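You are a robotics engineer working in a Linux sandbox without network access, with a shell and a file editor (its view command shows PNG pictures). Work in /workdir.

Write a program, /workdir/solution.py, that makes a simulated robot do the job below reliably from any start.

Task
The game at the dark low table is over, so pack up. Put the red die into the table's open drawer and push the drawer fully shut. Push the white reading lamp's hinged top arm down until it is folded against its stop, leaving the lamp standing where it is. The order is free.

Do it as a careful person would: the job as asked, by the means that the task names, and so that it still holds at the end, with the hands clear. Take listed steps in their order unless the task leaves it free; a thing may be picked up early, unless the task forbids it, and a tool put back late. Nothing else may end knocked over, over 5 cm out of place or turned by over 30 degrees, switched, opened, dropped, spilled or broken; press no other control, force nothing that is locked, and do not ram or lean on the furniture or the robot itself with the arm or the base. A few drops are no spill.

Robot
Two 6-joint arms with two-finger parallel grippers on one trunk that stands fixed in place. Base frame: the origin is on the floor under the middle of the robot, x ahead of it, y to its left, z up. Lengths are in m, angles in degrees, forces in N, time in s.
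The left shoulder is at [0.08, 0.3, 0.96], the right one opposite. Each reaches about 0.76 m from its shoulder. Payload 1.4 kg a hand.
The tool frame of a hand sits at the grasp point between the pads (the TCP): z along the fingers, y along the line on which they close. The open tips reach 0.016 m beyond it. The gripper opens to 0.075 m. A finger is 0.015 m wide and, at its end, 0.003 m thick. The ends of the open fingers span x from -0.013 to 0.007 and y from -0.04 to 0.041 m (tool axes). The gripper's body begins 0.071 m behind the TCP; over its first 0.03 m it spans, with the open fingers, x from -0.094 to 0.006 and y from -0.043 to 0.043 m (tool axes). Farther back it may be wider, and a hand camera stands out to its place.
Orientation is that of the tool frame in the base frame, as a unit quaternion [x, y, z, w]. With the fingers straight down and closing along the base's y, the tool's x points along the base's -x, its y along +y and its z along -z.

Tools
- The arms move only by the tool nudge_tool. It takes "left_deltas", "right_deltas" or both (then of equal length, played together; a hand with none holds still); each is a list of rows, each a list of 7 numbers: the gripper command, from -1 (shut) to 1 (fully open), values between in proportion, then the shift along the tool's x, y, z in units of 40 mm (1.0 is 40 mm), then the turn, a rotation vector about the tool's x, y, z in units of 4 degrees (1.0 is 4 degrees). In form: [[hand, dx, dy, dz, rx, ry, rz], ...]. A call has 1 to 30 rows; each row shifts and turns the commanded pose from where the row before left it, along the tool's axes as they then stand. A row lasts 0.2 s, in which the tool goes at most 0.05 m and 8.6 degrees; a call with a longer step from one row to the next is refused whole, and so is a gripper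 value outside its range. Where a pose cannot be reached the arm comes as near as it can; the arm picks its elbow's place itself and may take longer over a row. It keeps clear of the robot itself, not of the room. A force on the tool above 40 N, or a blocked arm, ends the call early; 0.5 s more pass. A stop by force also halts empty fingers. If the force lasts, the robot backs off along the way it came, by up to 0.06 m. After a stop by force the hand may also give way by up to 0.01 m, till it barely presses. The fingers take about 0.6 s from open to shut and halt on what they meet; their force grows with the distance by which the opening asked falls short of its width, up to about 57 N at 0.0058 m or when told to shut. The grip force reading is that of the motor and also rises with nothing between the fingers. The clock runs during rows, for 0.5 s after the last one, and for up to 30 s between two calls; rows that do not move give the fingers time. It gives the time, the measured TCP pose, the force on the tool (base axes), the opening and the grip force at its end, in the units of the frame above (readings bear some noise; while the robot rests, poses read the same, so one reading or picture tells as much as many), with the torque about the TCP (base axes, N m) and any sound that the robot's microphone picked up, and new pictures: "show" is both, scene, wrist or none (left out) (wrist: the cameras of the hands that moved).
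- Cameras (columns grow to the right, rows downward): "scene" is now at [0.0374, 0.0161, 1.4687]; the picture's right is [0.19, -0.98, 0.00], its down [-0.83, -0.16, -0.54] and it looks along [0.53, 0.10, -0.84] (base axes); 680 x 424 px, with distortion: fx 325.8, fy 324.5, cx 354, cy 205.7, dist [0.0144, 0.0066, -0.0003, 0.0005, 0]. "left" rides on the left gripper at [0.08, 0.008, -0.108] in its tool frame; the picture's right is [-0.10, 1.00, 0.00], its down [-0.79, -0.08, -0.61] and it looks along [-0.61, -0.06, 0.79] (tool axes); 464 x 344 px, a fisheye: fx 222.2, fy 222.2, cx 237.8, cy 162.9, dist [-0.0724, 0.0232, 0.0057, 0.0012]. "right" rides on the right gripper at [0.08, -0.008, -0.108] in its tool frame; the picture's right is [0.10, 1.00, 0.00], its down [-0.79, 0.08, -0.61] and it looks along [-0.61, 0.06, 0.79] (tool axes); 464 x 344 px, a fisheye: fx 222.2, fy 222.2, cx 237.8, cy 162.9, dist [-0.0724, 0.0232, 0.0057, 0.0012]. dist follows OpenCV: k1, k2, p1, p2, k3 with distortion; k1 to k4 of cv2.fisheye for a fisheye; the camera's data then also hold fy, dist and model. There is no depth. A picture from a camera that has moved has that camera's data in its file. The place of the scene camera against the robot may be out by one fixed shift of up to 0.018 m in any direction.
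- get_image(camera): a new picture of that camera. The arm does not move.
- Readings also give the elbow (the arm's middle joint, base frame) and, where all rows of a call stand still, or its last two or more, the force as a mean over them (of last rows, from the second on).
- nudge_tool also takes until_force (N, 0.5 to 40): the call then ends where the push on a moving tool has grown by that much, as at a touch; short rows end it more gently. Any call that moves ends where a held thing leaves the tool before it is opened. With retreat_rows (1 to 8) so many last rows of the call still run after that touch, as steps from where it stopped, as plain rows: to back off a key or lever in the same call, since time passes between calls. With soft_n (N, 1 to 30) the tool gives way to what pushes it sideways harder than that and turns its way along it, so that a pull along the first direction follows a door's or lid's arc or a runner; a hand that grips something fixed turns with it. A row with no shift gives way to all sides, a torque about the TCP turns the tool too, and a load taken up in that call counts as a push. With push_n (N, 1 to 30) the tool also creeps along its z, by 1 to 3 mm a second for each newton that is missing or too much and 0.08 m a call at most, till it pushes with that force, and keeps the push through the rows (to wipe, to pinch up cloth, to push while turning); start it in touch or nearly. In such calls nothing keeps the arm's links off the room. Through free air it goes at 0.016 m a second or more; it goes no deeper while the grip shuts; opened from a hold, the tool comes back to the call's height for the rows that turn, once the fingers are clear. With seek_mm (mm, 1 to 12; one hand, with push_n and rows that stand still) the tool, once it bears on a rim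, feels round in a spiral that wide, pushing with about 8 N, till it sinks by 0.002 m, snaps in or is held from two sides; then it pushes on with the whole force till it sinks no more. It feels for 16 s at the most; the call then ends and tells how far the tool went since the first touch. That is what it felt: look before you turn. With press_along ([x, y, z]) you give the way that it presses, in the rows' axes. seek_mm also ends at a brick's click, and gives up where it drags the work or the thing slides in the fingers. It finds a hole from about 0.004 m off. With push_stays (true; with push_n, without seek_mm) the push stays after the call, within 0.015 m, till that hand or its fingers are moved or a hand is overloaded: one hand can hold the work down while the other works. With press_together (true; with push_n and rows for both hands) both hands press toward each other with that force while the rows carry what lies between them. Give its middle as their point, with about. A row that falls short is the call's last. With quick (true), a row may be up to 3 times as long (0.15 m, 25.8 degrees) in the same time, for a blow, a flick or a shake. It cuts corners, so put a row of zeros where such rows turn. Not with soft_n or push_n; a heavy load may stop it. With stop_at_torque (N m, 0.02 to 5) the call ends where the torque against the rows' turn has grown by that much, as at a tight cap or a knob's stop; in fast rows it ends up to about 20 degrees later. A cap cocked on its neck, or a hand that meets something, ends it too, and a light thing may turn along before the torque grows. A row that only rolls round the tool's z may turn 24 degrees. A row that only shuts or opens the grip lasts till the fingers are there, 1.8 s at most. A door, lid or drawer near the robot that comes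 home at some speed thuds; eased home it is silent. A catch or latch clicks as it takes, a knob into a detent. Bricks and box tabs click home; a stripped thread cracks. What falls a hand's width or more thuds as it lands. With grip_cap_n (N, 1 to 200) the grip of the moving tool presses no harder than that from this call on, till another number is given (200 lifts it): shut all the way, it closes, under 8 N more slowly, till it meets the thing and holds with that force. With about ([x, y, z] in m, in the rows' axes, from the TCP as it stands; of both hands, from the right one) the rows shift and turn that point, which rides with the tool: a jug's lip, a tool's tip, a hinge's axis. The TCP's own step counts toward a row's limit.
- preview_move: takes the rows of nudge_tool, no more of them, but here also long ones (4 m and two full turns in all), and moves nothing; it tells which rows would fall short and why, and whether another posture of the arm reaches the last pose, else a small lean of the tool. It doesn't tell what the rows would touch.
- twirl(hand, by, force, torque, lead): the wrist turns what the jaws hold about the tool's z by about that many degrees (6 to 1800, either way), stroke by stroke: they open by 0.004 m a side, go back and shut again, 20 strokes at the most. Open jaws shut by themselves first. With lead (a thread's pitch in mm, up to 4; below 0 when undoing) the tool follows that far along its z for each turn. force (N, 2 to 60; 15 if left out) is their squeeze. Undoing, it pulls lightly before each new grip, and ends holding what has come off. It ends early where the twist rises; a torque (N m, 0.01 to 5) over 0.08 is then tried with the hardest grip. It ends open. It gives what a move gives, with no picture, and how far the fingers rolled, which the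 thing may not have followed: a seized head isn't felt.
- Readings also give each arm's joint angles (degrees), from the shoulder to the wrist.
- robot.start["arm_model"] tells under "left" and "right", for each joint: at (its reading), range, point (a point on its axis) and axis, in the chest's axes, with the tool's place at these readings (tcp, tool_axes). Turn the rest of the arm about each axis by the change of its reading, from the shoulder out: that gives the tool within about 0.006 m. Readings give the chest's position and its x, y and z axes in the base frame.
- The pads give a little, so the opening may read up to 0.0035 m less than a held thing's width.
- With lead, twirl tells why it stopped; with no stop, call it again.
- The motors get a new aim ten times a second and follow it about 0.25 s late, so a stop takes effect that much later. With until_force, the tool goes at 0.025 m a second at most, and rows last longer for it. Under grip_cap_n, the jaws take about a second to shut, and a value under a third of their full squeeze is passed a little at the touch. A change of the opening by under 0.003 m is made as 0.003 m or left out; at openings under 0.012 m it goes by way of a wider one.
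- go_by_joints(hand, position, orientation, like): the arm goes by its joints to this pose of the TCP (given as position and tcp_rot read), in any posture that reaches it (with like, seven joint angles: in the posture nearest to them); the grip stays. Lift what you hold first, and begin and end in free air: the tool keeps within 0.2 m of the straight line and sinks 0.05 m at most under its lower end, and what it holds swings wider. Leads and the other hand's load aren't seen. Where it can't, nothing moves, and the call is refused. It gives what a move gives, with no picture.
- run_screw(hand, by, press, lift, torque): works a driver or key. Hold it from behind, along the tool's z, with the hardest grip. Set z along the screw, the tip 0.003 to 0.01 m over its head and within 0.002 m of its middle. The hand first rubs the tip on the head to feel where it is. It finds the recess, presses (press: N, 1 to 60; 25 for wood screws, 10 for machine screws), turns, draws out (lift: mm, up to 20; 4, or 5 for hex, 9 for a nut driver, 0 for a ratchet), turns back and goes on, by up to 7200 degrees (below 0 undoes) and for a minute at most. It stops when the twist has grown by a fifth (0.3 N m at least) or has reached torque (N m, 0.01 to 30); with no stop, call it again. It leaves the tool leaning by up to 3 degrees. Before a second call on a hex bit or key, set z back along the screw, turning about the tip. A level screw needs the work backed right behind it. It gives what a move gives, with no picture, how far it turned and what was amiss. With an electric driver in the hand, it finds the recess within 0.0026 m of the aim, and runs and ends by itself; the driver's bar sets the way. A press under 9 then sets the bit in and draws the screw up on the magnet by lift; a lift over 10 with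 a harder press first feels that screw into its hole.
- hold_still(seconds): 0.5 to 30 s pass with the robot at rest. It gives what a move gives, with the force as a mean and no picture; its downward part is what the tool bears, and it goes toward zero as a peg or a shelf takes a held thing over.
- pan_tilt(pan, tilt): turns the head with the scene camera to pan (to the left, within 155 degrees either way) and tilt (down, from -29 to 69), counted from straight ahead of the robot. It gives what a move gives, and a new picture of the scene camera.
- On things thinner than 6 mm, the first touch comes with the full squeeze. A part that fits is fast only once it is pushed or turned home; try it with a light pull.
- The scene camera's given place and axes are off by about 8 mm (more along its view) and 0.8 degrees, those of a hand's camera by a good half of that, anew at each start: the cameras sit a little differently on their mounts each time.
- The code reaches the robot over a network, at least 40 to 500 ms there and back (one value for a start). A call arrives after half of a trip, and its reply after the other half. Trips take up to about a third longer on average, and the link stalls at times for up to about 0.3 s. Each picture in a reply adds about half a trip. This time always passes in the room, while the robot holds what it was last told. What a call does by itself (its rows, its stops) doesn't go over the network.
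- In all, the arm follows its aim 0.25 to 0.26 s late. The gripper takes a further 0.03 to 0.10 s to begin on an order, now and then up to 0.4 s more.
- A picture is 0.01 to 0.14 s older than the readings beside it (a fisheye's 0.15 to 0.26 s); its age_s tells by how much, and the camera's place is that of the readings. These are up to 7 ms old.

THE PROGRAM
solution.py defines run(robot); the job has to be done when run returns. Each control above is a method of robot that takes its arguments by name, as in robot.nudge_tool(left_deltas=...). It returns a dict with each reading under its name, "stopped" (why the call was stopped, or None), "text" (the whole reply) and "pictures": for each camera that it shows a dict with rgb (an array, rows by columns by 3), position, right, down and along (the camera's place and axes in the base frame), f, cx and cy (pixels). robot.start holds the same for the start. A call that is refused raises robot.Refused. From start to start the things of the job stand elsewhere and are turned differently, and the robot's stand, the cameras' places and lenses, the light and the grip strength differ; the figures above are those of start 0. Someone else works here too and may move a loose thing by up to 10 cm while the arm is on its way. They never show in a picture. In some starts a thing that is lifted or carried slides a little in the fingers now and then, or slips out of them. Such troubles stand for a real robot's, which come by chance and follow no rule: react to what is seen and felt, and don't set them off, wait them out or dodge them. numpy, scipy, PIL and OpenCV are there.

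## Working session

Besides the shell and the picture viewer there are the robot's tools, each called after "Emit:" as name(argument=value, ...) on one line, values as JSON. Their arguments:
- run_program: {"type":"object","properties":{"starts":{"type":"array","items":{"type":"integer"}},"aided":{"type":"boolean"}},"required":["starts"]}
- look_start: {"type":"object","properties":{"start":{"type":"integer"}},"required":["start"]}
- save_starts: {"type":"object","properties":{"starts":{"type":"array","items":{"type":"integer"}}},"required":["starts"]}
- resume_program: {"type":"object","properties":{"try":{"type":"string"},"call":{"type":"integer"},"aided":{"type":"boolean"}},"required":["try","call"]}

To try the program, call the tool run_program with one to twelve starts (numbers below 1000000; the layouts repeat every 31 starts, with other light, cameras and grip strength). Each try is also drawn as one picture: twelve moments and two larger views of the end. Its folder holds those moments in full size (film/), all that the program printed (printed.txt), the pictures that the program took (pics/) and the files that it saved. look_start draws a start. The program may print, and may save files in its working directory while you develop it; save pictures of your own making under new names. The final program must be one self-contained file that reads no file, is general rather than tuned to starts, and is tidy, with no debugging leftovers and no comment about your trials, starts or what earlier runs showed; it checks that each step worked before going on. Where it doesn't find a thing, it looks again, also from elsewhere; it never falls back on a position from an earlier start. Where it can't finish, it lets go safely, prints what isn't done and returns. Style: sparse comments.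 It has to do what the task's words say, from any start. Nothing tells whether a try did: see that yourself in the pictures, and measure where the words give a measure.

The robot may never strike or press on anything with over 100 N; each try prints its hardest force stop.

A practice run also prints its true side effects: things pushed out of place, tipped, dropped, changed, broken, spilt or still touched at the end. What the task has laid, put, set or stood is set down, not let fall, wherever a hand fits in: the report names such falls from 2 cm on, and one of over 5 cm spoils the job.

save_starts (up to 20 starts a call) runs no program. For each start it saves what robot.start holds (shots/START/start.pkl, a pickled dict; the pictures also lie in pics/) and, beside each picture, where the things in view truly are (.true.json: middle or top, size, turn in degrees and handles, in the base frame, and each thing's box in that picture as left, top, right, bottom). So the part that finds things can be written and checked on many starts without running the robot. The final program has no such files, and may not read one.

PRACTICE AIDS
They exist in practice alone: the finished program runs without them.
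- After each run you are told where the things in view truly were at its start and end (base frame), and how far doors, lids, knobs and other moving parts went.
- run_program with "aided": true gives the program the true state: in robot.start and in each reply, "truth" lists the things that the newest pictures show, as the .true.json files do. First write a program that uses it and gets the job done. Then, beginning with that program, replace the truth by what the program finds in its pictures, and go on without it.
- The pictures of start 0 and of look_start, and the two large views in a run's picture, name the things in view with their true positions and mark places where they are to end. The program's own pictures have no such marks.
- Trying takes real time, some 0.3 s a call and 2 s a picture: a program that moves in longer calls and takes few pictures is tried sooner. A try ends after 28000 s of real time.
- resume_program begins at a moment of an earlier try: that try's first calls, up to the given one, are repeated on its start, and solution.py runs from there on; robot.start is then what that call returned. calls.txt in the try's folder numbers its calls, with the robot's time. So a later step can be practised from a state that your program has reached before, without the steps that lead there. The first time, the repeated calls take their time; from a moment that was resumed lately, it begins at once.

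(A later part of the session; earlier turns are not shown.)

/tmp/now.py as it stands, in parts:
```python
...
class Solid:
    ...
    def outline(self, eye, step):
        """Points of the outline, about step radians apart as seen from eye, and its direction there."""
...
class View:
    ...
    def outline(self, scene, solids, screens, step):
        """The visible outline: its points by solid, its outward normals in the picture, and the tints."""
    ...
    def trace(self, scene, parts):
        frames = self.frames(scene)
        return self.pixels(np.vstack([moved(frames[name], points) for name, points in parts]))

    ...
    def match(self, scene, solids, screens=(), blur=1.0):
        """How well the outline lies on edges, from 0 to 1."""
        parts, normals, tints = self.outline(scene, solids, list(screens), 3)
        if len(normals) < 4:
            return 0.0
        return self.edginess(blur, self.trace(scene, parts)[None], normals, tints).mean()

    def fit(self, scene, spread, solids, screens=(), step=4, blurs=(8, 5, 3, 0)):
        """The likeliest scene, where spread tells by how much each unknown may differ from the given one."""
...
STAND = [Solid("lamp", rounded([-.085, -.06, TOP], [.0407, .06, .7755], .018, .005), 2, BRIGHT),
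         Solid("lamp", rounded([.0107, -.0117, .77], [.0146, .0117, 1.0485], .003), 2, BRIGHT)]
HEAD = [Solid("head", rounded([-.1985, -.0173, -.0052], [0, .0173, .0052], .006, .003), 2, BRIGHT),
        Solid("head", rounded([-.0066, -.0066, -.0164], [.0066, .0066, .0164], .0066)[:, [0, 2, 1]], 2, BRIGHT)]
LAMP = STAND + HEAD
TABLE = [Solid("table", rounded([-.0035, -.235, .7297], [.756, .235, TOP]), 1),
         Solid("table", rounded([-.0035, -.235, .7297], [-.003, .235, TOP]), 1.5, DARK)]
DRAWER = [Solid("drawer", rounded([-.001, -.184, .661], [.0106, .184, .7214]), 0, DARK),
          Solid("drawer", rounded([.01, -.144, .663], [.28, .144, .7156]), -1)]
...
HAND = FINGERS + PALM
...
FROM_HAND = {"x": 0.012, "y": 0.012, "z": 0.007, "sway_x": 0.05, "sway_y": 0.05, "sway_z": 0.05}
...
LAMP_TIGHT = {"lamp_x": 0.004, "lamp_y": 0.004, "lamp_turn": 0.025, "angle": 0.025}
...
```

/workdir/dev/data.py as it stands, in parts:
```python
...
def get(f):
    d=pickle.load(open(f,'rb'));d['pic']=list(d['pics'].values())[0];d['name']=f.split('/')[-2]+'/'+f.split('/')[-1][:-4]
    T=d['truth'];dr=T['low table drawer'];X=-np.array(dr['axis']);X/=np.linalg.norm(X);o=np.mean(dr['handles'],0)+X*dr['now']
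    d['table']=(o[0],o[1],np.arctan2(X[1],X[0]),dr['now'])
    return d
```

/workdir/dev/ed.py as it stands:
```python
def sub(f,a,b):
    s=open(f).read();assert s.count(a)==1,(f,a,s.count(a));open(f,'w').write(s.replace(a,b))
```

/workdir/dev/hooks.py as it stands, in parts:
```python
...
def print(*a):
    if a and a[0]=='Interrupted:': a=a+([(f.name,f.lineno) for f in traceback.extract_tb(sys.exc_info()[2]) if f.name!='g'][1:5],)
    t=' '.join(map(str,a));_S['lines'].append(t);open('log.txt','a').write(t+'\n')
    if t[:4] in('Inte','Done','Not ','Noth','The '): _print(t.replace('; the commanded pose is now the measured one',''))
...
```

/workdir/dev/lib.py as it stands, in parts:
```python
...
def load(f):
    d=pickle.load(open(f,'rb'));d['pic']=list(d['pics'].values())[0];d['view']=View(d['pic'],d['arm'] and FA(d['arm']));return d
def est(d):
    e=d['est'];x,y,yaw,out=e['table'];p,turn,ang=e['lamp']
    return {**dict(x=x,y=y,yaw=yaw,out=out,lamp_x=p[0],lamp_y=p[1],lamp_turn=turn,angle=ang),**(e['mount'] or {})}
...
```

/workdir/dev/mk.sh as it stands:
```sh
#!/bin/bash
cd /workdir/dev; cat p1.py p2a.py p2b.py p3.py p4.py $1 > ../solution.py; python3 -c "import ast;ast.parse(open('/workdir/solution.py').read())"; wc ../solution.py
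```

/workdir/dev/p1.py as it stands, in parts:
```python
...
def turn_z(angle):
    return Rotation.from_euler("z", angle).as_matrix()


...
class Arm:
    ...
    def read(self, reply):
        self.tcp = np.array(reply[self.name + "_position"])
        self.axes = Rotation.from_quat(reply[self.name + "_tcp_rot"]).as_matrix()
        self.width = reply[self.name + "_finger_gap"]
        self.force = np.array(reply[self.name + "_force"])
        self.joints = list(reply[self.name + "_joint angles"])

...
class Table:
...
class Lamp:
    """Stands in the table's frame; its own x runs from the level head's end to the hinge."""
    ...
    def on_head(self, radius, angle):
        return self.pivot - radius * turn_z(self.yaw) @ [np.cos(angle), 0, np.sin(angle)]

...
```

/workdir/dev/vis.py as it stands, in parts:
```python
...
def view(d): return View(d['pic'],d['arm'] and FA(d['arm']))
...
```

View /workdir/runs/062_start104/film.png

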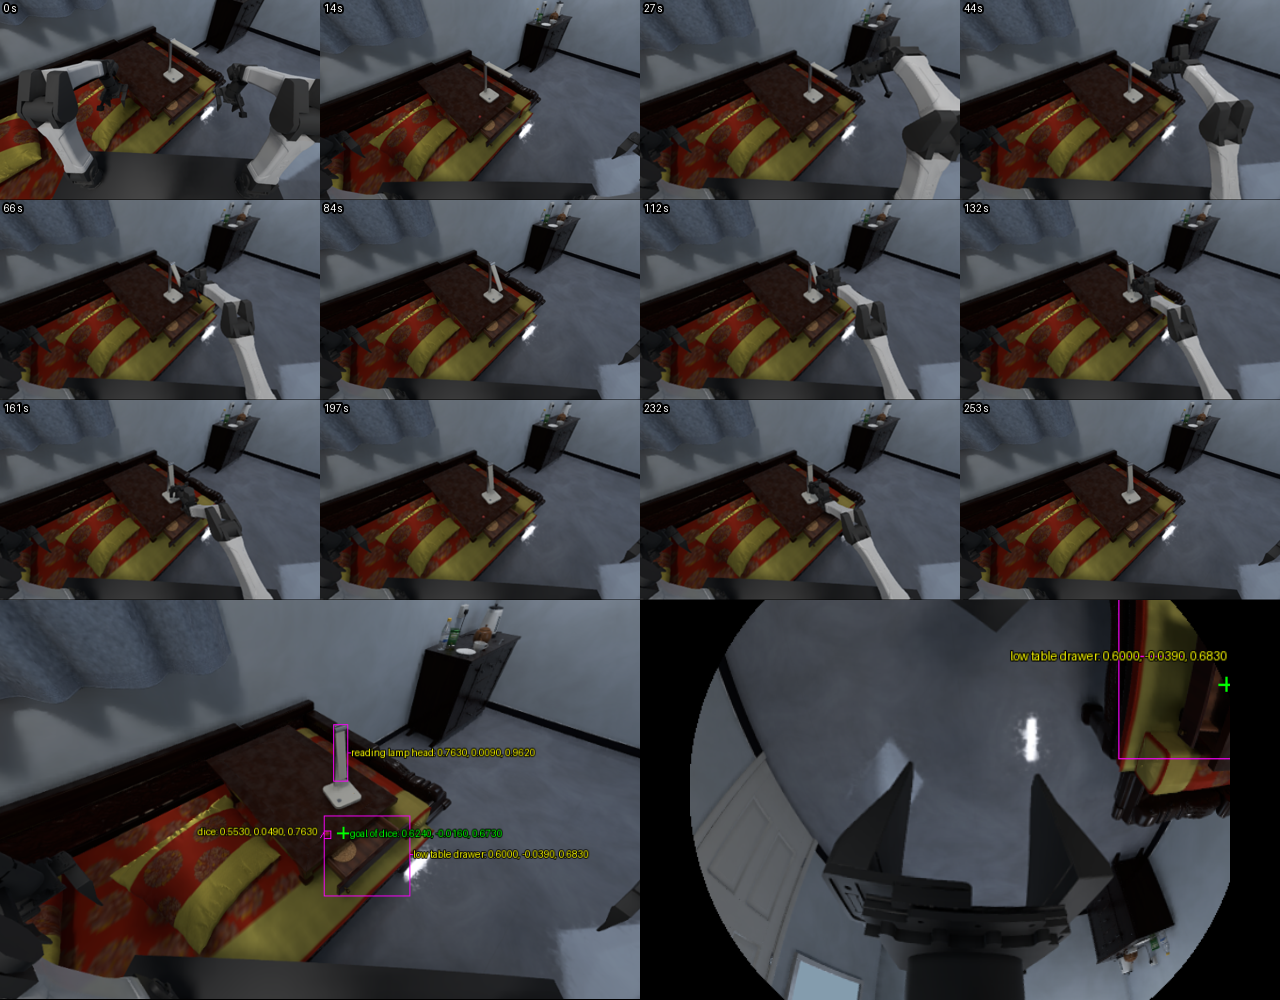

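```bash
cd /workdir/dev; cat p2a.py p2b.py; ls ../runs/062_start104/*.pkl
```

```text
# ---- Fitting the outlines of solids to a picture

def motion(shift=(0, 0, 0), turn=(0, 0, 0)):
    matrix = np.eye(4)
    matrix[:3, :3], matrix[:3, 3] = cv2.Rodrigues(np.array(turn, float))[0], shift
    return matrix


def moved(matrix, points):
    return points @ matrix[:3, :3].T + matrix[:3, 3]


def rounded(low, high, radius=0.0, bevel=0.0):
    """Points on a box whose upright edges are rounded by radius and whose other edges by bevel."""
    low, high = np.array(low), np.array(high)
    around, up = grid(np.linspace(0, np.pi / 2, 5), np.linspace(0, np.pi / 2, 3)).T
    wide = radius - bevel + bevel * np.cos(up)
    corner = np.c_[wide * np.cos(around), wide * np.sin(around), bevel * np.sin(up)]
    corner += (high - low) / 2 - [radius, radius, bevel]
    return (low + high) / 2 + (grid([-1, 1], [-1, 1], [-1, 1])[:, None] * corner).reshape(-1, 3)


class Solid:
    """A convex part of a thing. tint is how its colour differs from what lies behind it, if that is known."""

    def __init__(self, frame, corners, layer, tint=(0, 0, 0)):
        self.frame, self.layer, self.tint = frame, layer, np.array(tint, float)
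        hull = ConvexHull(corners)
        self.planes = hull.equations
        self.faces = np.c_[np.arange(len(hull.simplices)).repeat(3), hull.neighbors.ravel()]
        ends = corners[hull.simplices[:, [[1, 2], [2, 0], [0, 1]]]]
        normals = np.cross(ends[:, 0, 1] - ends[:, 0, 0], ends[:, 1, 1] - ends[:, 1, 0])
        backward = (normals * self.planes[:, :3]).sum(1) < 0
        ends[backward] = ends[backward, :, ::-1]
        self.ends = ends.reshape(-1, 2, 3)

    def outline(self, eye, step):
        """Points of the outline, about step radians apart as seen from eye, and its direction there."""
        facing = self.planes @ np.r_[eye, 1] > 0
        ends = self.ends[facing[self.faces[:, 0]] & ~facing[self.faces[:, 1]]]
        ways = np.repeat(ends[:, 1] - ends[:, 0], 60, 0) / 60
        points = np.repeat(ends[:, 0], 60, 0) + ways * np.tile(np.arange(60) + 0.5, len(ends))[:, None]
        seen = np.linalg.norm(np.cross(ways, points - eye), axis=1) / ((points - eye) ** 2).sum(1)
        taken = np.diff(np.cumsum(seen) // step, prepend=0) > 0
        return points[taken], ways[taken] / np.linalg.norm(ways[taken], axis=1, keepdims=True)

    def hides(self, eye, points, depth):
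        height = self.planes @ np.r_[eye, 1] - 0.0005
        fall = (eye - points) @ self.planes[:, :3].T
        crossing = height / np.where(fall == 0, 1e-12, fall)
        return np.where(fall >= 0, crossing, 0).max(1) < np.where(fall < 0, crossing, depth).min(1)


def hidden(frames, points, screens, depth=np.inf):
    """Which sight lines to these points in the camera's frame meet a solid within depth times their length."""
    covered = np.zeros(len(points), bool)
    for solid in screens:
        back = np.linalg.inv(frames[solid.frame])
        covered |= solid.hides(back[:3, 3], moved(back, points), depth)
    return covered


class View:
    """A picture. A scene is a dict of the things' places and of how the camera is off from its readings."""

    def __init__(self, picture, arm=None):
        self.picture, self.rgb, self.slopes = picture, np.float32(picture["rgb"]), {}
        camera = motion(picture["position"])
        camera[:3, :3] = np.transpose([picture["right"], picture["down"], picture["along"]])
        self.to_camera = np.linalg.inv(camera)
        self.hand, self.gap = motion(arm.tcp if arm else picture["position"]), arm and arm.width
        if arm:
            self.hand[:3, :3] = arm.axes

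    def frames(self, scene):
        """Each thing's frame in the camera's."""
        s = defaultdict(float, scene)
        mount = motion([s["mount_x"], s["mount_y"], s["mount_z"]]) @ self.to_camera
        centre = self.hand[:3, 3]
        base = mount @ motion(centre, [s["sway_x"], s["sway_y"], s["sway_z"]]) @ motion(-centre)
        table = base @ motion([s["x"], s["y"], s["z"]], s["yaw"] * UP)
        lamp = table @ motion([s["lamp_x"], s["lamp_y"], 0], s["lamp_turn"] * UP)
        gap = self.gap or 0
        return {"base": base, "table": table, "lamp": lamp, "hand": mount @ self.hand,
                "drawer": table @ motion([DRAWER_FACE - s["out"], 0, 0]),
                "head": lamp @ motion(PIVOT * UP, [0, -s["angle"], 0]),
                "die": table @ motion([s["die_x"], s["die_y"], s["die_z"]], s["die_turn"] * UP),
                "finger": mount @ self.hand @ motion([0, gap / 2, 0]),
                "other finger": mount @ self.hand @ motion([0, -gap / 2, 0])}

    def pixels(self, points):
        """Pixels of points in the camera's frame; those behind it land outside the picture."""
        p, k = self.picture, self.picture["dist"]
        x, y, z = np.moveaxis(points, -1, 0)
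        if p["model"] == "fisheye":
            off = np.hypot(x, y) + 1e-12
            t = np.minimum(np.arctan2(off, z), 1.6)
            scale = t * np.polyval([*k[::-1], 1], t * t) / off
            x, y = x * scale, y * scale
        else:
            x, y = np.array([x, y]) / np.maximum(z, 1e-3)
            rr = np.minimum(x * x + y * y, 4)
            scale = np.polyval([k[4], k[1], k[0], 1], rr)
            x, y = (x * scale + 2 * k[2] * x * y + k[3] * (rr + 2 * x * x),
                    y * scale + k[2] * (rr + 2 * y * y) + 2 * k[3] * x * y)
        return np.stack([p["f"] * x + p["cx"], p["fy"] * y + p["cy"]], -1)

    def within(self, pixels):
        inside = ((pixels > 3) & (pixels < np.array(self.rgb.shape[1::-1]) - 4)).all(-1)
        if self.picture["model"] == "fisheye":
            inside &= np.linalg.norm(pixels - [self.picture["cx"], self.picture["cy"]], axis=-1) < 195
        return inside

    def sample(self, image, pixels):
        return cv2.remap(image, np.float32(pixels), None, cv2.INTER_LINEAR)

    def edginess(self, blur, pixels, normals, tints):
        """From 0 to 1, how well the picture's edges at pixels (tries by points) suit the outline."""
        if blur not in self.slopes:
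            soft = cv2.GaussianBlur(self.rgb, (0, 0), blur)
            slopes = np.gradient(soft, axis=(1, 0))
            steepest = cv2.dilate(np.linalg.norm(slopes, axis=(0, 3)), np.ones((2 * round(2 * blur) + 1,) * 2))
            scale = cv2.GaussianBlur(steepest + (0.04 * soft.mean(2) + 1.5) / blur, (0, 0), blur)
            self.slopes[blur] = [np.float32(slope / scale[..., None]) for slope in slopes]
        inward = -sum(self.sample(self.slopes[blur][i], pixels) * normals[:, i, None] for i in (0, 1))
        return np.where(tints.any(1), np.maximum((inward * tints).sum(-1), 0), np.linalg.norm(inward, axis=-1))

    def outline(self, scene, solids, screens, step):
        """The visible outline: its points by solid, its outward normals in the picture, and the tints."""
        frames = self.frames(scene)
        parts, normals, tints = [], [], []
        for solid in solids:
            points, ways = solid.outline(np.linalg.inv(frames[solid.frame])[:3, 3], step / self.picture["f"])
            seen = moved(frames[solid.frame], points)
            pixels = self.pixels(seen)
            others = [other for other in solids + screens if other is not solid and other.layer >= solid.layer]
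            keep = self.within(pixels) & ~hidden(frames, seen, others)
            along = (self.pixels(moved(frames[solid.frame], points + 1e-4 * ways)) - pixels)[keep]
            parts.append((solid.frame, points[keep]))
            normals.append(along[:, ::-1] * [-1, 1] / np.linalg.norm(along, axis=1, keepdims=True))
            tints.append(np.tile(solid.tint, (keep.sum(), 1)))
        return parts, np.vstack(normals), np.vstack(tints)

    def trace(self, scene, parts):
        frames = self.frames(scene)
        return self.pixels(np.vstack([moved(frames[name], points) for name, points in parts]))

    def linear(self, scene, spread, parts):
        """The outline's pixels, and how they move as each unknown changes by its spread."""
        pixels = self.trace(scene, parts)
        changed = [self.trace({**scene, key: scene.get(key, 0) + 0.01 * size}, parts) for key, size in spread.items()]
        return pixels, (np.array(changed) - pixels) / 0.01

    def match(self, scene, solids, screens=(), blur=1.0):
        """How well the outline lies on edges, from 0 to 1."""
        parts, normals, tints = self.outline(scene, solids, list(screens), 3)
        if len(normals) < 4:
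            return 0.0
        return self.edginess(blur, self.trace(scene, parts)[None], normals, tints).mean()

    def fit(self, scene, spread, solids, screens=(), step=4, blurs=(8, 5, 3, 0)):
        """The likeliest scene, where spread tells by how much each unknown may differ from the given one."""
        def scene_at(state):
            return {**scene, **{key: scene.get(key, 0) + x * spread[key] for key, x in zip(spread, state)}}

        def prepare(state):
            parts, normals, tints = self.outline(scene_at(state), solids, list(screens), step)
            if len(normals) < 6:
                raise Trouble("it is not in view")
            return *self.linear(scene_at(state), spread, parts), normals, tints

        def search(blur):
            state, reach = np.zeros(len(spread)), 100
            while blur:
                pixels, rates, normals, tints = prepare(state)
                across = (rates * normals).sum(-1) / reach
                scatter = np.linalg.inv(0.7 * np.eye(len(state)) + across @ across.T / len(normals))
                crowd = np.vstack([state, rng.multivariate_normal(state, scatter, 1500)])
                for _ in range(7):
                    edges = self.edginess(blur, pixels + np.tensordot(crowd - state, rates, 1), normals, tints)
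                    best = crowd[np.argsort(0.4 * (crowd ** 2).sum(1) - edges.sum(1))[:50]]
                    crowd = np.vstack([best, rng.choice(best, 300) + 0.6 * np.subtract(*rng.choice(best, (2, 300)))])
                state, reach, blur = best[0], 0.7 * blur, blur // 1.5
            return state

        def polish(state):
            for blur in (1.0, 1.0):
                pixels, rates, normals, tints = prepare(state)
                across, start = (rates * normals).sum(-1), state
                offsets = np.linspace(-2, 2, 17)[:, None] * blur
                for _ in range(6):
                    now = (state - start) @ across
                    edges = self.edginess(blur, pixels + (now + offsets)[..., None] * normals, normals, tints)
                    pull = edges ** 4 * np.exp(-0.3 * (offsets / blur) ** 2) + 1e-9
                    miss = (pull * offsets).sum(0) / pull.sum(0)
                    weight = pull.max(0) ** 0.5 / (0.5 * blur ** 2 + miss ** 2)
                    normal = (across * weight) @ across.T + np.eye(len(state))
                    state = state + np.linalg.solve(normal, (across * weight) @ miss - state)
            return 0.4 * state @ state - edges[8].sum(), scene_at(state)

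        rng = np.random.default_rng(0)
        return cheapest([polish(search(blur)) for blur in blurs])[0]


# ---- Finding the things

BRIGHT, DARK = (0.45, 0.62, 0.64), (-0.64, -0.7, -0.3)
STAND = [Solid("lamp", rounded([-.085, -.06, TOP], [.0407, .06, .7755], .018, .005), 2, BRIGHT),
         Solid("lamp", rounded([.0107, -.0117, .77], [.0146, .0117, 1.0485], .003), 2, BRIGHT)]
HEAD = [Solid("head", rounded([-.1985, -.0173, -.0052], [0, .0173, .0052], .006, .003), 2, BRIGHT),
        Solid("head", rounded([-.0066, -.0066, -.0164], [.0066, .0066, .0164], .0066)[:, [0, 2, 1]], 2, BRIGHT)]
LAMP = STAND + HEAD
TABLE = [Solid("table", rounded([-.0035, -.235, .7297], [.756, .235, TOP]), 1),
         Solid("table", rounded([-.0035, -.235, .7297], [-.003, .235, TOP]), 1.5, DARK)]
DRAWER = [Solid("drawer", rounded([-.001, -.184, .661], [.0106, .184, .7214]), 0, DARK),
          Solid("drawer", rounded([.01, -.144, .663], [.28, .144, .7156]), -1)]
CUBE = [Solid("die", rounded([-DIE / 2] * 3, [DIE / 2] * 3, .002, .002), 2)]
FINGER = [np.array([(.005, 0, .0154), (.005, .0033, .0154), (-.003, 0, .0154), (-.003, .001, .0154), (.005, 0, -.06),
                    (.005, .0212, -.06), (-.06, 0, -.06), (-.06, .001, -.06)]),
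          np.array([(.005, 0, -.003), (.005, .0016, -.003), (0, 0, -.003), (.005, .02, -.036), (.005, .0283, -.06),
                    (.005, 0, -.06), (0, 0, -.06)])]
FINGERS = [Solid(frame, part * [1, side, 1], 3) for frame, side in (("finger", 1), ("other finger", -1))
           for part in FINGER]
PALM = [Solid("hand", rounded([-.1, -.08, -.2], [.012, .08, -.058]), 4)]
HAND = FINGERS + PALM

# Colours: blur, shade and the shade's spread.
WOOD = 1.5, (-0.71, 0.55, 0.3), (0.3, 0.2, 0.2)
PLASTIC = 1.0, (0.62, 0.06, 0.13), (0.3, 0.25, 0.25)
CORK = 1.5, (0.36, 0.33, 0.49), (0.25, 0.15, 0.15)
FAR_RED = 1.2, (0.2, 1.0, 0.14), (0.35, 0.25, 0.15)
NEAR_RED = 2.5, (-0.35, 1.15, 0.09), (1.1, 0.3, 0.16)

# By how much the unknowns may be off.
MOUNT = {"mount_x": 0.003, "mount_y": 0.003, "mount_z": 0.007}
FROM_HEAD = {"x": 0.02, "y": 0.02, "z": 0.01, "yaw": 0.025, "sway_x": 0.012, "sway_y": 0.012}
FROM_HAND = {"x": 0.012, "y": 0.012, "z": 0.007, "sway_x": 0.05, "sway_y": 0.05, "sway_z": 0.05}
LAMP_LOOSE = {"lamp_x": 0.012, "lamp_y": 0.012, "lamp_turn": 0.1, "angle": 0.09}
LAMP_TIGHT = {"lamp_x": 0.004, "lamp_y": 0.004, "lamp_turn": 0.025, "angle": 0.025}


def likeness(view, blur, shade, spread):
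    """Shades are logarithms of brightness, of red over green and of green over blue, relative to the room's grey."""
    logs = np.log(cv2.GaussianBlur(view.rgb, (0, 0), blur) + 2)
    grey = np.median(logs[(np.ptp(logs, axis=2) < 0.4) & (logs.min(2) > 3.2)], 0)
    shades = (logs - grey) @ [[1, 1, 0], [0, -1, 1], [0, 0, -1]]
    return np.float32(np.exp(-0.5 * (((shades - shade) / spread) ** 2).sum(-1)))


def from_above(view, colour, scene, xs, ys, z):
    pixels = view.pixels(moved(view.frames(scene)["table"], grid(xs, ys, [z]))).reshape(len(xs), len(ys), 2)
    return view.sample(likeness(view, *colour), pixels) * view.within(pixels)


def find_oblong(view, colour, scene, xs, ys, z, half, rim):
    """Middle and turn of the level oblong that has most of this colour in it and least around it."""
    plan, cell = from_above(view, colour, scene, xs, ys, z), xs[1] - xs[0]
    reach = int((np.hypot(*half) + rim) / cell)
    span = np.arange(-reach, reach + 1) * cell
    options = []
    for turn in radians(np.arange(0, 180, 3)):
        beyond = (abs(grid(span, span) @ turn_z(turn)[:2, :2]) - half).max(1)
        inside, around = beyond < 0, (beyond >= 0) & (beyond < rim)
        kernel = (inside / inside.sum() - 0.6 * around / around.sum()).reshape(len(span), -1)
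        scores = cv2.filter2D(plan, -1, kernel, borderType=cv2.BORDER_CONSTANT)
        i, j = np.unravel_index(scores.argmax(), scores.shape)
        options.append((-scores.max(), np.array([xs[i], ys[j]]), turn))
    return cheapest(options)


def find_table(view):
    """The dark top, with its front toward the robot."""
    middle, yaw = find_oblong(view, WOOD, {}, np.arange(-.2, 1.6, .01), np.arange(-1.2, 1.2, .01), TOP,
                              (0.38, 0.235), 0.05)
    yaw -= np.pi * (turn_z(yaw)[:2, 0] @ middle < 0)
    x, y = middle - 0.377 * turn_z(yaw)[:2, 0]
    return {"x": x, "y": y, "yaw": yaw}


def find_drawer(view, scene):
    """How clearly the front shows where it shows best, clear of the top's shadow, and how far out that is."""
    return max((view.match({**scene, "out": out}, DRAWER, TABLE), out) for out in np.arange(0.06, 0.24, 0.002))


def find_lamp(view, scene):
    """The white base on the top, then the turn and the angle at which the head stands over it."""
    middle, side = find_oblong(view, PLASTIC, scene, np.arange(0, .756, .005), np.arange(-.235, .235, .005), 0.772,
                               (0.063, 0.06), 0.02)
    guesses = []
    for quarter, aside, angle in radians(grid([0, 90, 180, 270], [-8, 0, 8], np.arange(-18, 88, 4))):
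        turn = (side + quarter + aside + np.pi) % (2 * np.pi) - np.pi
        x, y = middle + 0.022 * turn_z(turn)[:2, 0]
        guesses.append({**scene, "lamp_x": x, "lamp_y": y, "lamp_turn": turn, "angle": angle})
    return view.fit(max(guesses, key=lambda guess: view.match(guess, LAMP, blur=3)), LAMP_LOOSE, LAMP)


def find_die(view, colour, scene, spots):
    """The spot with a red patch of the die's size on it, or None."""
    frames, red = view.frames(scene), likeness(view, *colour)
    seen = moved(frames["table"], spots)
    pixels, size = view.pixels(seen)[:, None], view.picture["f"] * DIE / np.linalg.norm(seen, axis=1)
    ring = size[:, None, None] * turn_z(radians(np.arange(0, 360, 30)))[:, :2, 0]
    score = view.sample(red, pixels + 0.25 * ring).mean(1) - np.quantile(view.sample(red, pixels + 1.2 * ring), .7, 1)
    score *= view.within(pixels[:, 0]) & ~hidden(frames, seen, TABLE + LAMP + DRAWER[:1], 1)
    return spots[score.argmax()] if score.max() > 0.3 else None


def die_spots(out):
    """Wherever the die may lie on the top or in the drawer."""
    top = grid(np.arange(0, .756, .005), np.arange(-.232, .235, .004), [TOP + DIE / 2])
    drawer = grid(np.arange(.038, .3, .004) - out, np.arange(-.128, .13, .004), [DRAWER_FLOOR + DIE / 2])
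    return np.vstack([top, drawer])


class Eyes:
    """seen is the scene as the head's camera has it. The hands' cameras tell where the table is for the arms."""

    def __init__(self, robot):
        self.robot, self.mounts = robot, {}
        self.seen = self.table = self.lamp = self.die = self.drawer_shows = None

    def head_view(self):
        return View(self.robot.get_image(camera="scene")["pictures"]["scene"])

    def hand_view(self, arm):
        table, lamp = self.table, self.lamp
        scene = {"x": table.origin[0], "y": table.origin[1], "yaw": table.yaw, "out": table.out,
                 "lamp_x": lamp.place[0], "lamp_y": lamp.place[1], "lamp_turn": lamp.turn, "angle": lamp.angle}
        return View(arm.picture(), arm), {**scene, **self.mounts[arm]}

    def see_mount(self, arm):
        """Learn from the fingers in its picture how the camera sits on the hand."""
        self.mounts[arm] = View(arm.picture(), arm).fit({}, MOUNT, FINGERS, PALM, 3, (5, 3, 0))

    def survey(self):
        for pan, tilt in ((0, 46), (-35, 40), (35, 40), (0, 55), (-70, 46), (70, 46)):
            guess = find_table(View(self.robot.pan_tilt(pan=pan, tilt=tilt)["pictures"]["scene"]))
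            x, y, _ = Table(**guess, out=0).world(np.array([0.12, 0, 0]))
            self.robot.pan_tilt(pan=float(np.clip(np.degrees(np.arctan2(y, x)), -90, 90)), tilt=tilt)
            view = self.head_view()
            try:
                seen = view.fit(find_table(view), FROM_HEAD, TABLE)
                seen = find_lamp(view, {**seen, "out": find_drawer(view, seen)[1]})
                seen = view.fit(seen, {**FROM_HEAD, **LAMP_LOOSE, "out": 0.015}, LAMP + TABLE + DRAWER)
            except Trouble:
                continue
            self.drawer_shows = view.match(seen, DRAWER, TABLE)
            if view.match(seen, TABLE, LAMP) > 0.4 and view.match(seen, LAMP) > 0.55 and self.drawer_shows > 0.35:
                self.seen, self.table = seen, Table(seen["x"], seen["y"], seen["yaw"], seen["out"])
                self.lamp = Lamp(self.table, seen)
                return
        raise Trouble("the table with the lamp is not to be seen")

    def see_lamp(self):
        """Look where the lamp is now. Gives the angle that its head shows, taken by itself."""
        view = self.head_view()
        seen = view.fit({**self.seen, "angle": min(self.lamp.angle, FOLDED)}, LAMP_LOOSE, LAMP)
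        if view.match(seen, LAMP) < 0.55:
            seen = find_lamp(view, self.seen)
        if view.match(seen, LAMP) < 0.55:
            raise Trouble("the lamp is not to be seen")
        self.seen = seen
        self.lamp = Lamp(self.table, seen, self.lamp.place[2])
        return view.fit(seen, LAMP_LOOSE, HEAD, blurs=(3, 0))["angle"]

    def sight_lamp(self, arm, reach):
        view, scene = self.hand_view(arm)
        scene = view.fit(scene, {**FROM_HAND, **LAMP_TIGHT}, LAMP + TABLE + DRAWER, HAND)
        lamp, sighted = self.lamp, Lamp(Table(scene["x"], scene["y"], scene["yaw"], 0), scene)
        shift = (sighted.pivot - lamp.pivot)[:2]
        if view.match(scene, LAMP, HAND) < 0.4 or np.linalg.norm(shift) > reach:
            raise Trouble("the lamp is not where it was")
        self.table.origin[:2] += shift
        lamp.place[2], lamp.turn, lamp.angle = PIVOT + scene["z"], sighted.turn, sighted.angle

    def sight_table(self, arm):
        view, scene = self.hand_view(arm)
        scene = view.fit(scene, FROM_HAND, TABLE + DRAWER + LAMP, HAND)
        if view.match(scene, TABLE + DRAWER, LAMP + HAND) < 0.4:
            raise Trouble("the table is not clear to see")
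        self.table.origin[:2] = scene["x"], scene["y"]
        return view, scene

    def see_die(self):
        self.die = find_die(self.head_view(), FAR_RED, self.seen, die_spots(self.table.out))

    def sight_die(self, arm, reach):
        """Find the die within reach of where it was and fit a cube to it, its pips left out."""
        if (arm.tcp + arm.axes @ CAMERA)[2] < TOP + arm.high + DIE:  # From so low the top hides it.
            return self.table.world(self.die), None
        view, scene = self.hand_view(arm)
        around = np.arange(-reach, reach + 1e-6, 0.003)
        spot = find_die(view, NEAR_RED, scene, self.die + grid(around, around, [-.006, 0, .006]))
        if spot is None:
            raise Trouble("the die is not where it was")
        plain = cv2.GaussianBlur(view.rgb, (0, 0), 0.6)
        view.rgb = cv2.morphologyEx(plain, cv2.MORPH_OPEN, cv2.getStructuringElement(cv2.MORPH_ELLIPSE, (7, 7)))
        size = min(reach / 3, 0.008)
        x, y, _ = spot if reach > 0.01 else self.die
        spread = {"die_x": size, "die_y": size, "die_z": size / 2, "die_turn": 0.25}
        fits = [view.fit({**scene, "die_x": x, "die_y": y, "die_z": self.die[2], "die_turn": turn},
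                         spread, CUBE, HAND, 2, (3, 2)) for turn in radians([0, 30, 60])]
        best = max(fits, key=lambda fit: view.match(fit, CUBE, HAND))
        self.die = np.array([best["die_x"], best["die_y"], best["die_z"]])
        return self.table.world(self.die), self.table.yaw + best["die_turn"]

    def see_drawer(self):
        """Where the front does not show, the place at which it was last felt counts."""
        shows, out = find_drawer(self.head_view(), self.seen)
        if shows > 0.85 * self.drawer_shows:
            self.table.out = out

    def free_side(self):
        """The side of the drawer away from the coaster that lies in it."""
        xs, ys = np.linspace(0.06 - self.table.out, 0.01, 15), np.arange(-0.12, 0.121, 0.005)
        return -1 if (from_above(self.head_view(), CORK, self.seen, xs, ys, DRAWER_FLOOR) * ys).sum() > 0 else 1
../runs/062_start104/k001_seemount.pkl
../runs/062_start104/k002_seemount.pkl
../runs/062_start104/k003_survey.pkl
../runs/062_start104/k004_seelamp.pkl
../runs/062_start104/k005_sightlamp.pkl
../runs/062_start104/k006_sightlamp.pkl
../runs/062_start104/k007_seelamp.pkl
../runs/062_start104/k008_sightlamp.pkl
../runs/062_start104/k009_seelamp.pkl
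../runs/062_start104/k010_seelamp.pkl
../runs/062_start104/k011_seelamp.pkl
```

```bash
cd /workdir/dev; cat show.py | head -40; cat > j5.py <<'EOF'
exec(open('lib.py').read())
def draw(view,scene,solids,screens,z=2):
    im=cv2.resize(np.clip(view.rgb*1.3,0,255).astype(np.uint8),None,fx=z,fy=z,interpolation=cv2.INTER_CUBIC)
    parts,_,_=view.outline(scene,solids,list(screens),4)
    for p in view.trace(scene,parts): cv2.circle(im,tuple(((p+.5)*z).astype(int)),1,(0,255,0),-1)
    return im
if __name__=='__main__':
    ims=[]
    for f in sys.argv[1:]:
        d=load(f);v=d['view'];s0=est(d)
        s=v.fit(s0,{**FROM_HAND,**LAMP_TIGHT},LAMP+TABLE+DRAWER,HAND)
        print({k:round(float((s[k]-s0.get(k,0))*1000),1) for k in {**FROM_HAND,**LAMP_TIGHT}},'match',[round(v.match(s,x,HAND),2) for x in (HEAD,STAND,TABLE,DRAWER)])
        ims+= [draw(v,s0,LAMP+TABLE+DRAWER,HAND),draw(v,s,LAMP+TABLE+DRAWER,HAND)]
    im=np.vstack([np.hstack(ims[i:i+2]) for i in range(0,len(ims),2)])
    cv2.imwrite('/tmp/o.png',im[:,:,::-1])
EOF
python3 j5.py ../runs/062_start104/k008_sightlamp.pkl ../runs/062_start228/k008_sightlamp.pkl
```

```text
from data import *
from PIL import Image
def gam(rgb,g=.6): return (255*(rgb/255.)**g).astype(np.uint8)
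def sheet(ims,cols,out='/workdir/pics/m.png'):
    h=max(i.shape[0] for i in ims);w=max(i.shape[1] for i in ims);S=np.zeros((h*((len(ims)+cols-1)//cols),w*cols,3),np.uint8)
    for j,i in enumerate(ims): S[(j//cols)*h:(j//cols)*h+i.shape[0],(j%cols)*w:(j%cols)*w+i.shape[1]]=i
    Image.fromarray(S).save(out)
def label(im,t):
    im=np.ascontiguousarray(im);cv2.putText(im,t,(2,12),0,.42,(0,255,255),1);return im
{'x': 14.7, 'y': 8.9, 'z': -6.8, 'sway_x': -23.1, 'sway_y': 37.8, 'sway_z': 21.8, 'lamp_x': 2.5, 'lamp_y': -0.4, 'lamp_turn': -19.0, 'angle': -35.7} match [np.float64(0.65), np.float64(0.43), np.float64(0.72), np.float64(0.14)]
{'x': -1.5, 'y': -1.9, 'z': -8.4, 'sway_x': -31.3, 'sway_y': 21.0, 'sway_z': 23.1, 'lamp_x': -0.4, 'lamp_y': -1.3, 'lamp_turn': -4.8, 'angle': 10.9} match [np.float64(0.59), np.float64(0.44), np.float64(0.71), np.float64(0.34)]
```

View /tmp/o.png

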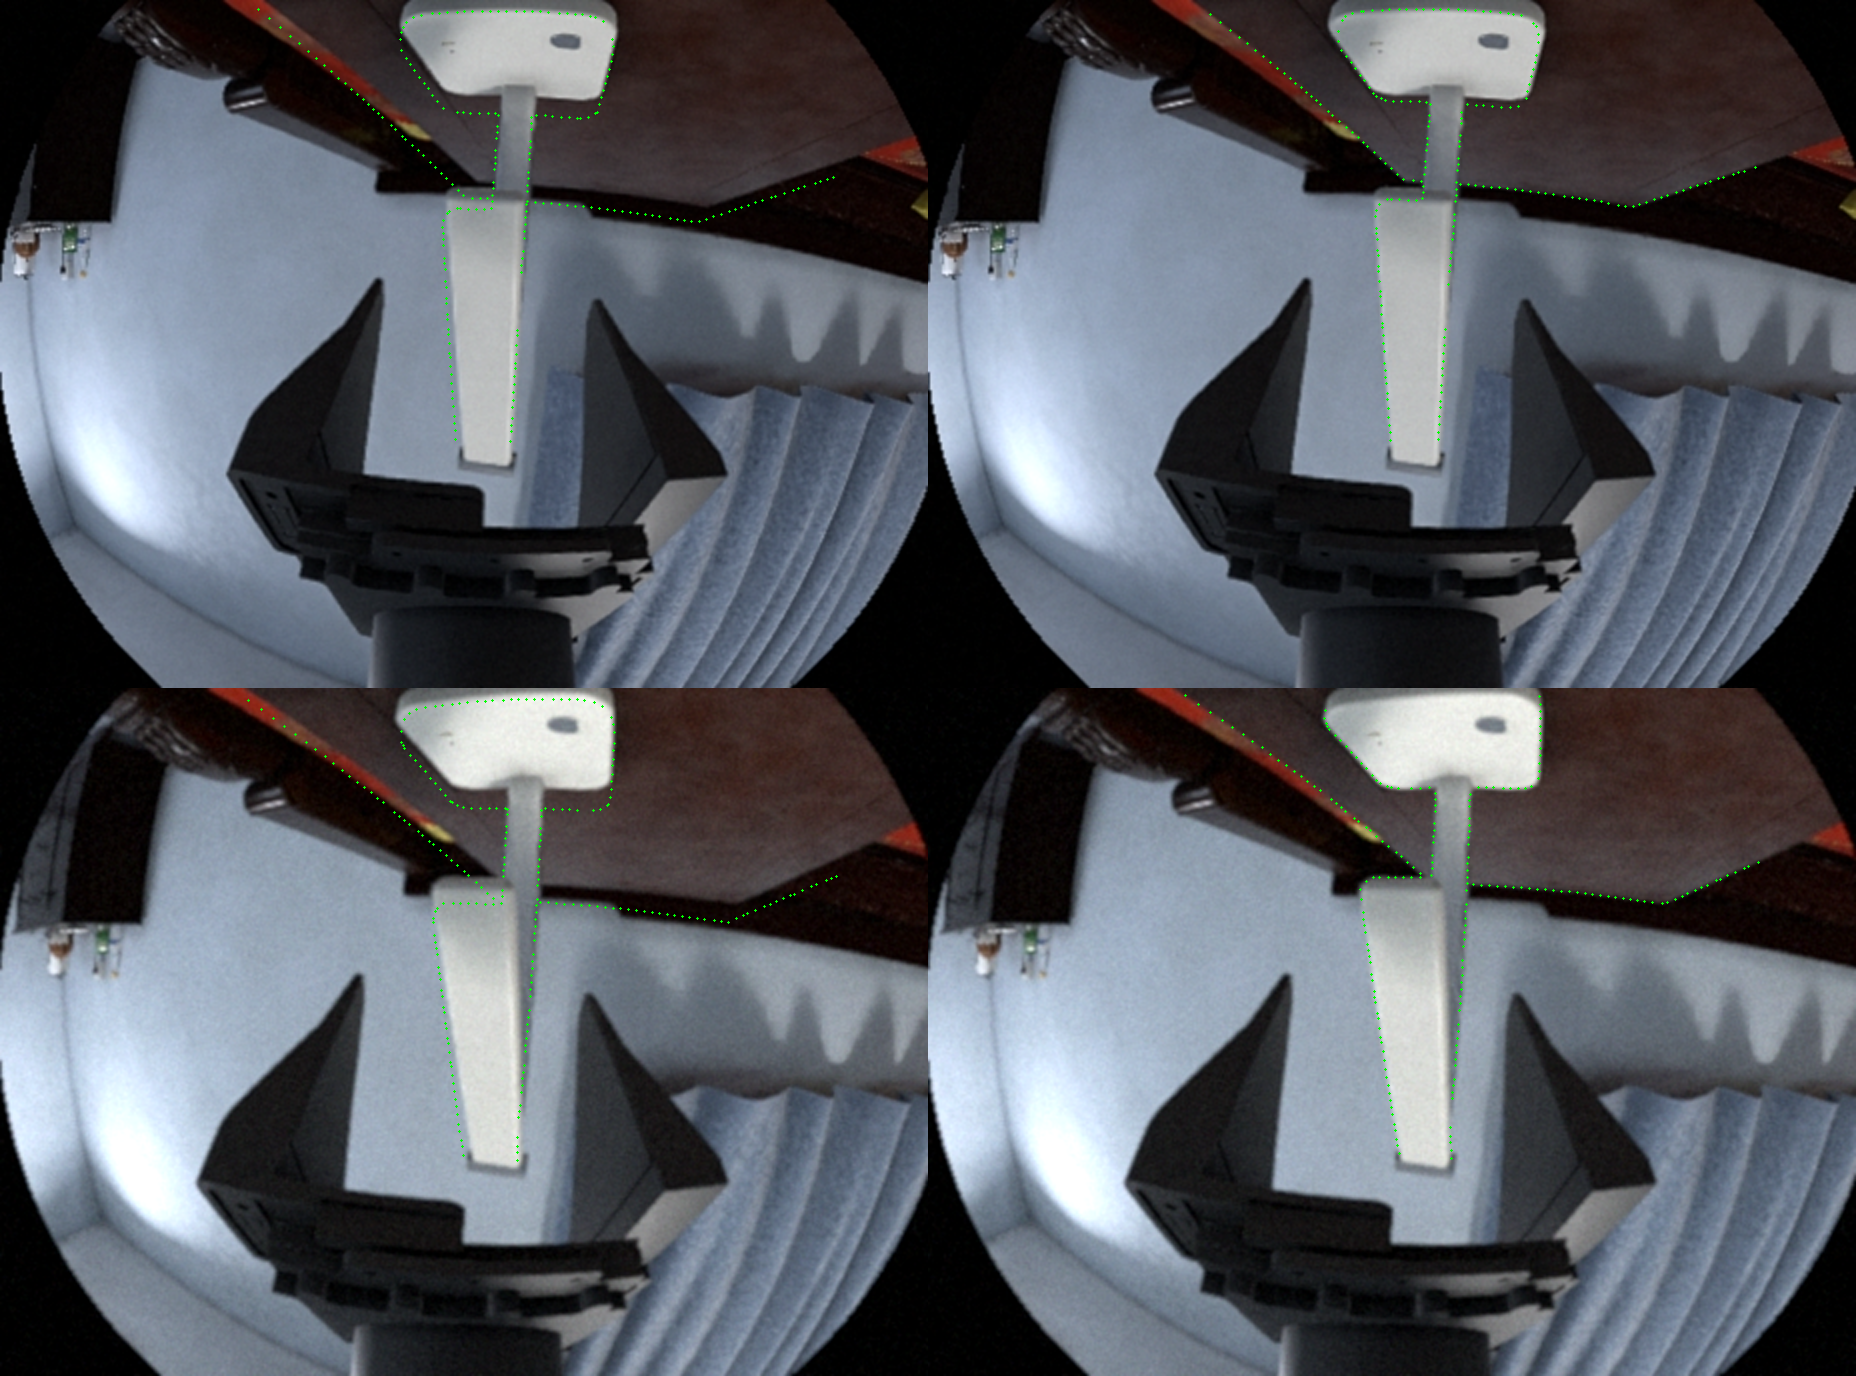

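```bash
cd /workdir/dev; nproc; ls ../runs/*/k*_sightlamp.pkl | wc -l; ls ../runs/*/k*_sightlamp.pkl | cut -d/ -f3 | cut -d_ -f1 | uniq -c | tr '\n' ' '; cat > j6.py <<'EOF'
import os
os.environ['OMP_NUM_THREADS']='1';os.environ['OPENBLAS_NUM_THREADS']='1'
exec(open('lib.py').read())
cv2.setNumThreads(1)
from multiprocessing import Pool
def one(f):
    try:
        d=load(f);v=d['view'];s0=est(d)
        if s0['angle']<radians(40) or 'mount_x' not in s0: return None
        prev=sorted(glob.glob(os.path.dirname(f)+'/k*_sightlamp.pkl'))
        prev=[p for p in prev if p<f]
        if not prev or pickle.load(open(prev[-1],'rb'))['arm'][0]!=d['arm'][0]: return None
        l0=Lamp(Table(s0['x'],s0['y'],s0['yaw'],0),s0);out=[]
        for sp in (.012,.005,.003):
            s=v.fit(s0,{**FROM_HAND,**LAMP_TIGHT,'x':sp,'y':sp},LAMP+TABLE+DRAWER,HAND)
            l=Lamp(Table(s['x'],s['y'],s['yaw'],0),s)
            out.append(np.r_[((l.pivot-l0.pivot)@turn_z(l0.yaw))[:2]*1000,np.degrees(l.angle-l0.angle),((l.on_head(.176,l.angle)-l0.on_head(.176,l0.angle))@turn_z(l0.yaw))[:2]*1000,v.match(s,LAMP,HAND)])
        return f,np.array(out)
    except Exception as e: return None
fs=[f for f in sorted(glob.glob('../runs/*/k*_sightlamp.pkl')) if int(f.split('/')[2][:3])>=30]
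with Pool(int(os.cpu_count())) as p: R=[r for r in p.map(one,fs,1) if r]
pickle.dump(R,open('j6.pkl','wb'))
A=np.array([r[1] for r in R]);np.set_printoptions(precision=1,suppress=True,linewidth=150)
print(len(R));print('mean',A.mean(0));print('sd',A.std(0));print('max',A.max(0));print('min',A.min(0))
for f,a in R:
    if abs(a[:,:2]).max()>8: print(f[8:-14],a[:,[0,1,2,3]].tolist().__repr__() and a[:,:4].round(0).tolist())
EOF
time python3 j6.py
```

```text
2
399
      3 027      27 028      40 029       9 030      30 032       6 033       6 037       8 039       6 040      36 041      36 042       3 043      24 044      12 045      18 046      18 047      18 048      24 049       3 053      24 054      15 055      15 056      18 062 110
mean [[-0.9 -0.4  1.   1.8  0.3  0.7]
 [-1.2 -0.4  1.1  1.7  0.4  0.7]
 [-1.2 -0.4  1.   1.6  0.4  0.7]]
sd [[3.3 1.8 0.6 2.6 2.4 0. ]
 [2.  1.7 0.4 2.  2.4 0. ]
 [1.9 1.7 0.4 2.  2.4 0. ]]
max [[19.2  3.3  2.5 13.7  5.7  0.8]
 [ 3.6  3.3  2.5  7.6  5.7  0.8]
 [ 2.6  3.1  2.4  6.8  5.6  0.8]]
min [[-7.4 -6.2 -2.  -5.7 -7.   0.6]
 [-7.3 -6.2  0.  -5.6 -7.   0.6]
 [-7.2 -6.1  0.  -5.7 -6.9  0.6]]
039_start104/k008 [[18.0, -4.0, -2.0, 13.0], [1.0, -2.0, 1.0, 2.0], [0.0, -2.0, 1.0, 2.0]]
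062_start104/k008 [[19.0, -5.0, -2.0, 14.0], [1.0, -2.0, 1.0, 2.0], [0.0, -2.0, 1.0, 2.0]]
real	2m48.903s
user	5m19.174s
sys	0m12.525s
```

```bash
cd /workdir/dev; python3 - <<'EOF'
from ed import sub
sub('p2b.py','''        scene = view.fit(scene, {**FROM_HAND, **LAMP_TIGHT}, LAMP + TABLE + DRAWER, HAND)''','''        spread = {**FROM_HAND, **LAMP_TIGHT, "x": reach / 5, "y": reach / 5}
        scene = view.fit(scene, spread, LAMP + TABLE + DRAWER, HAND)''')
EOF
./mk.sh hooks.py
```

```text
 1328  7886 67176 ../solution.py
```

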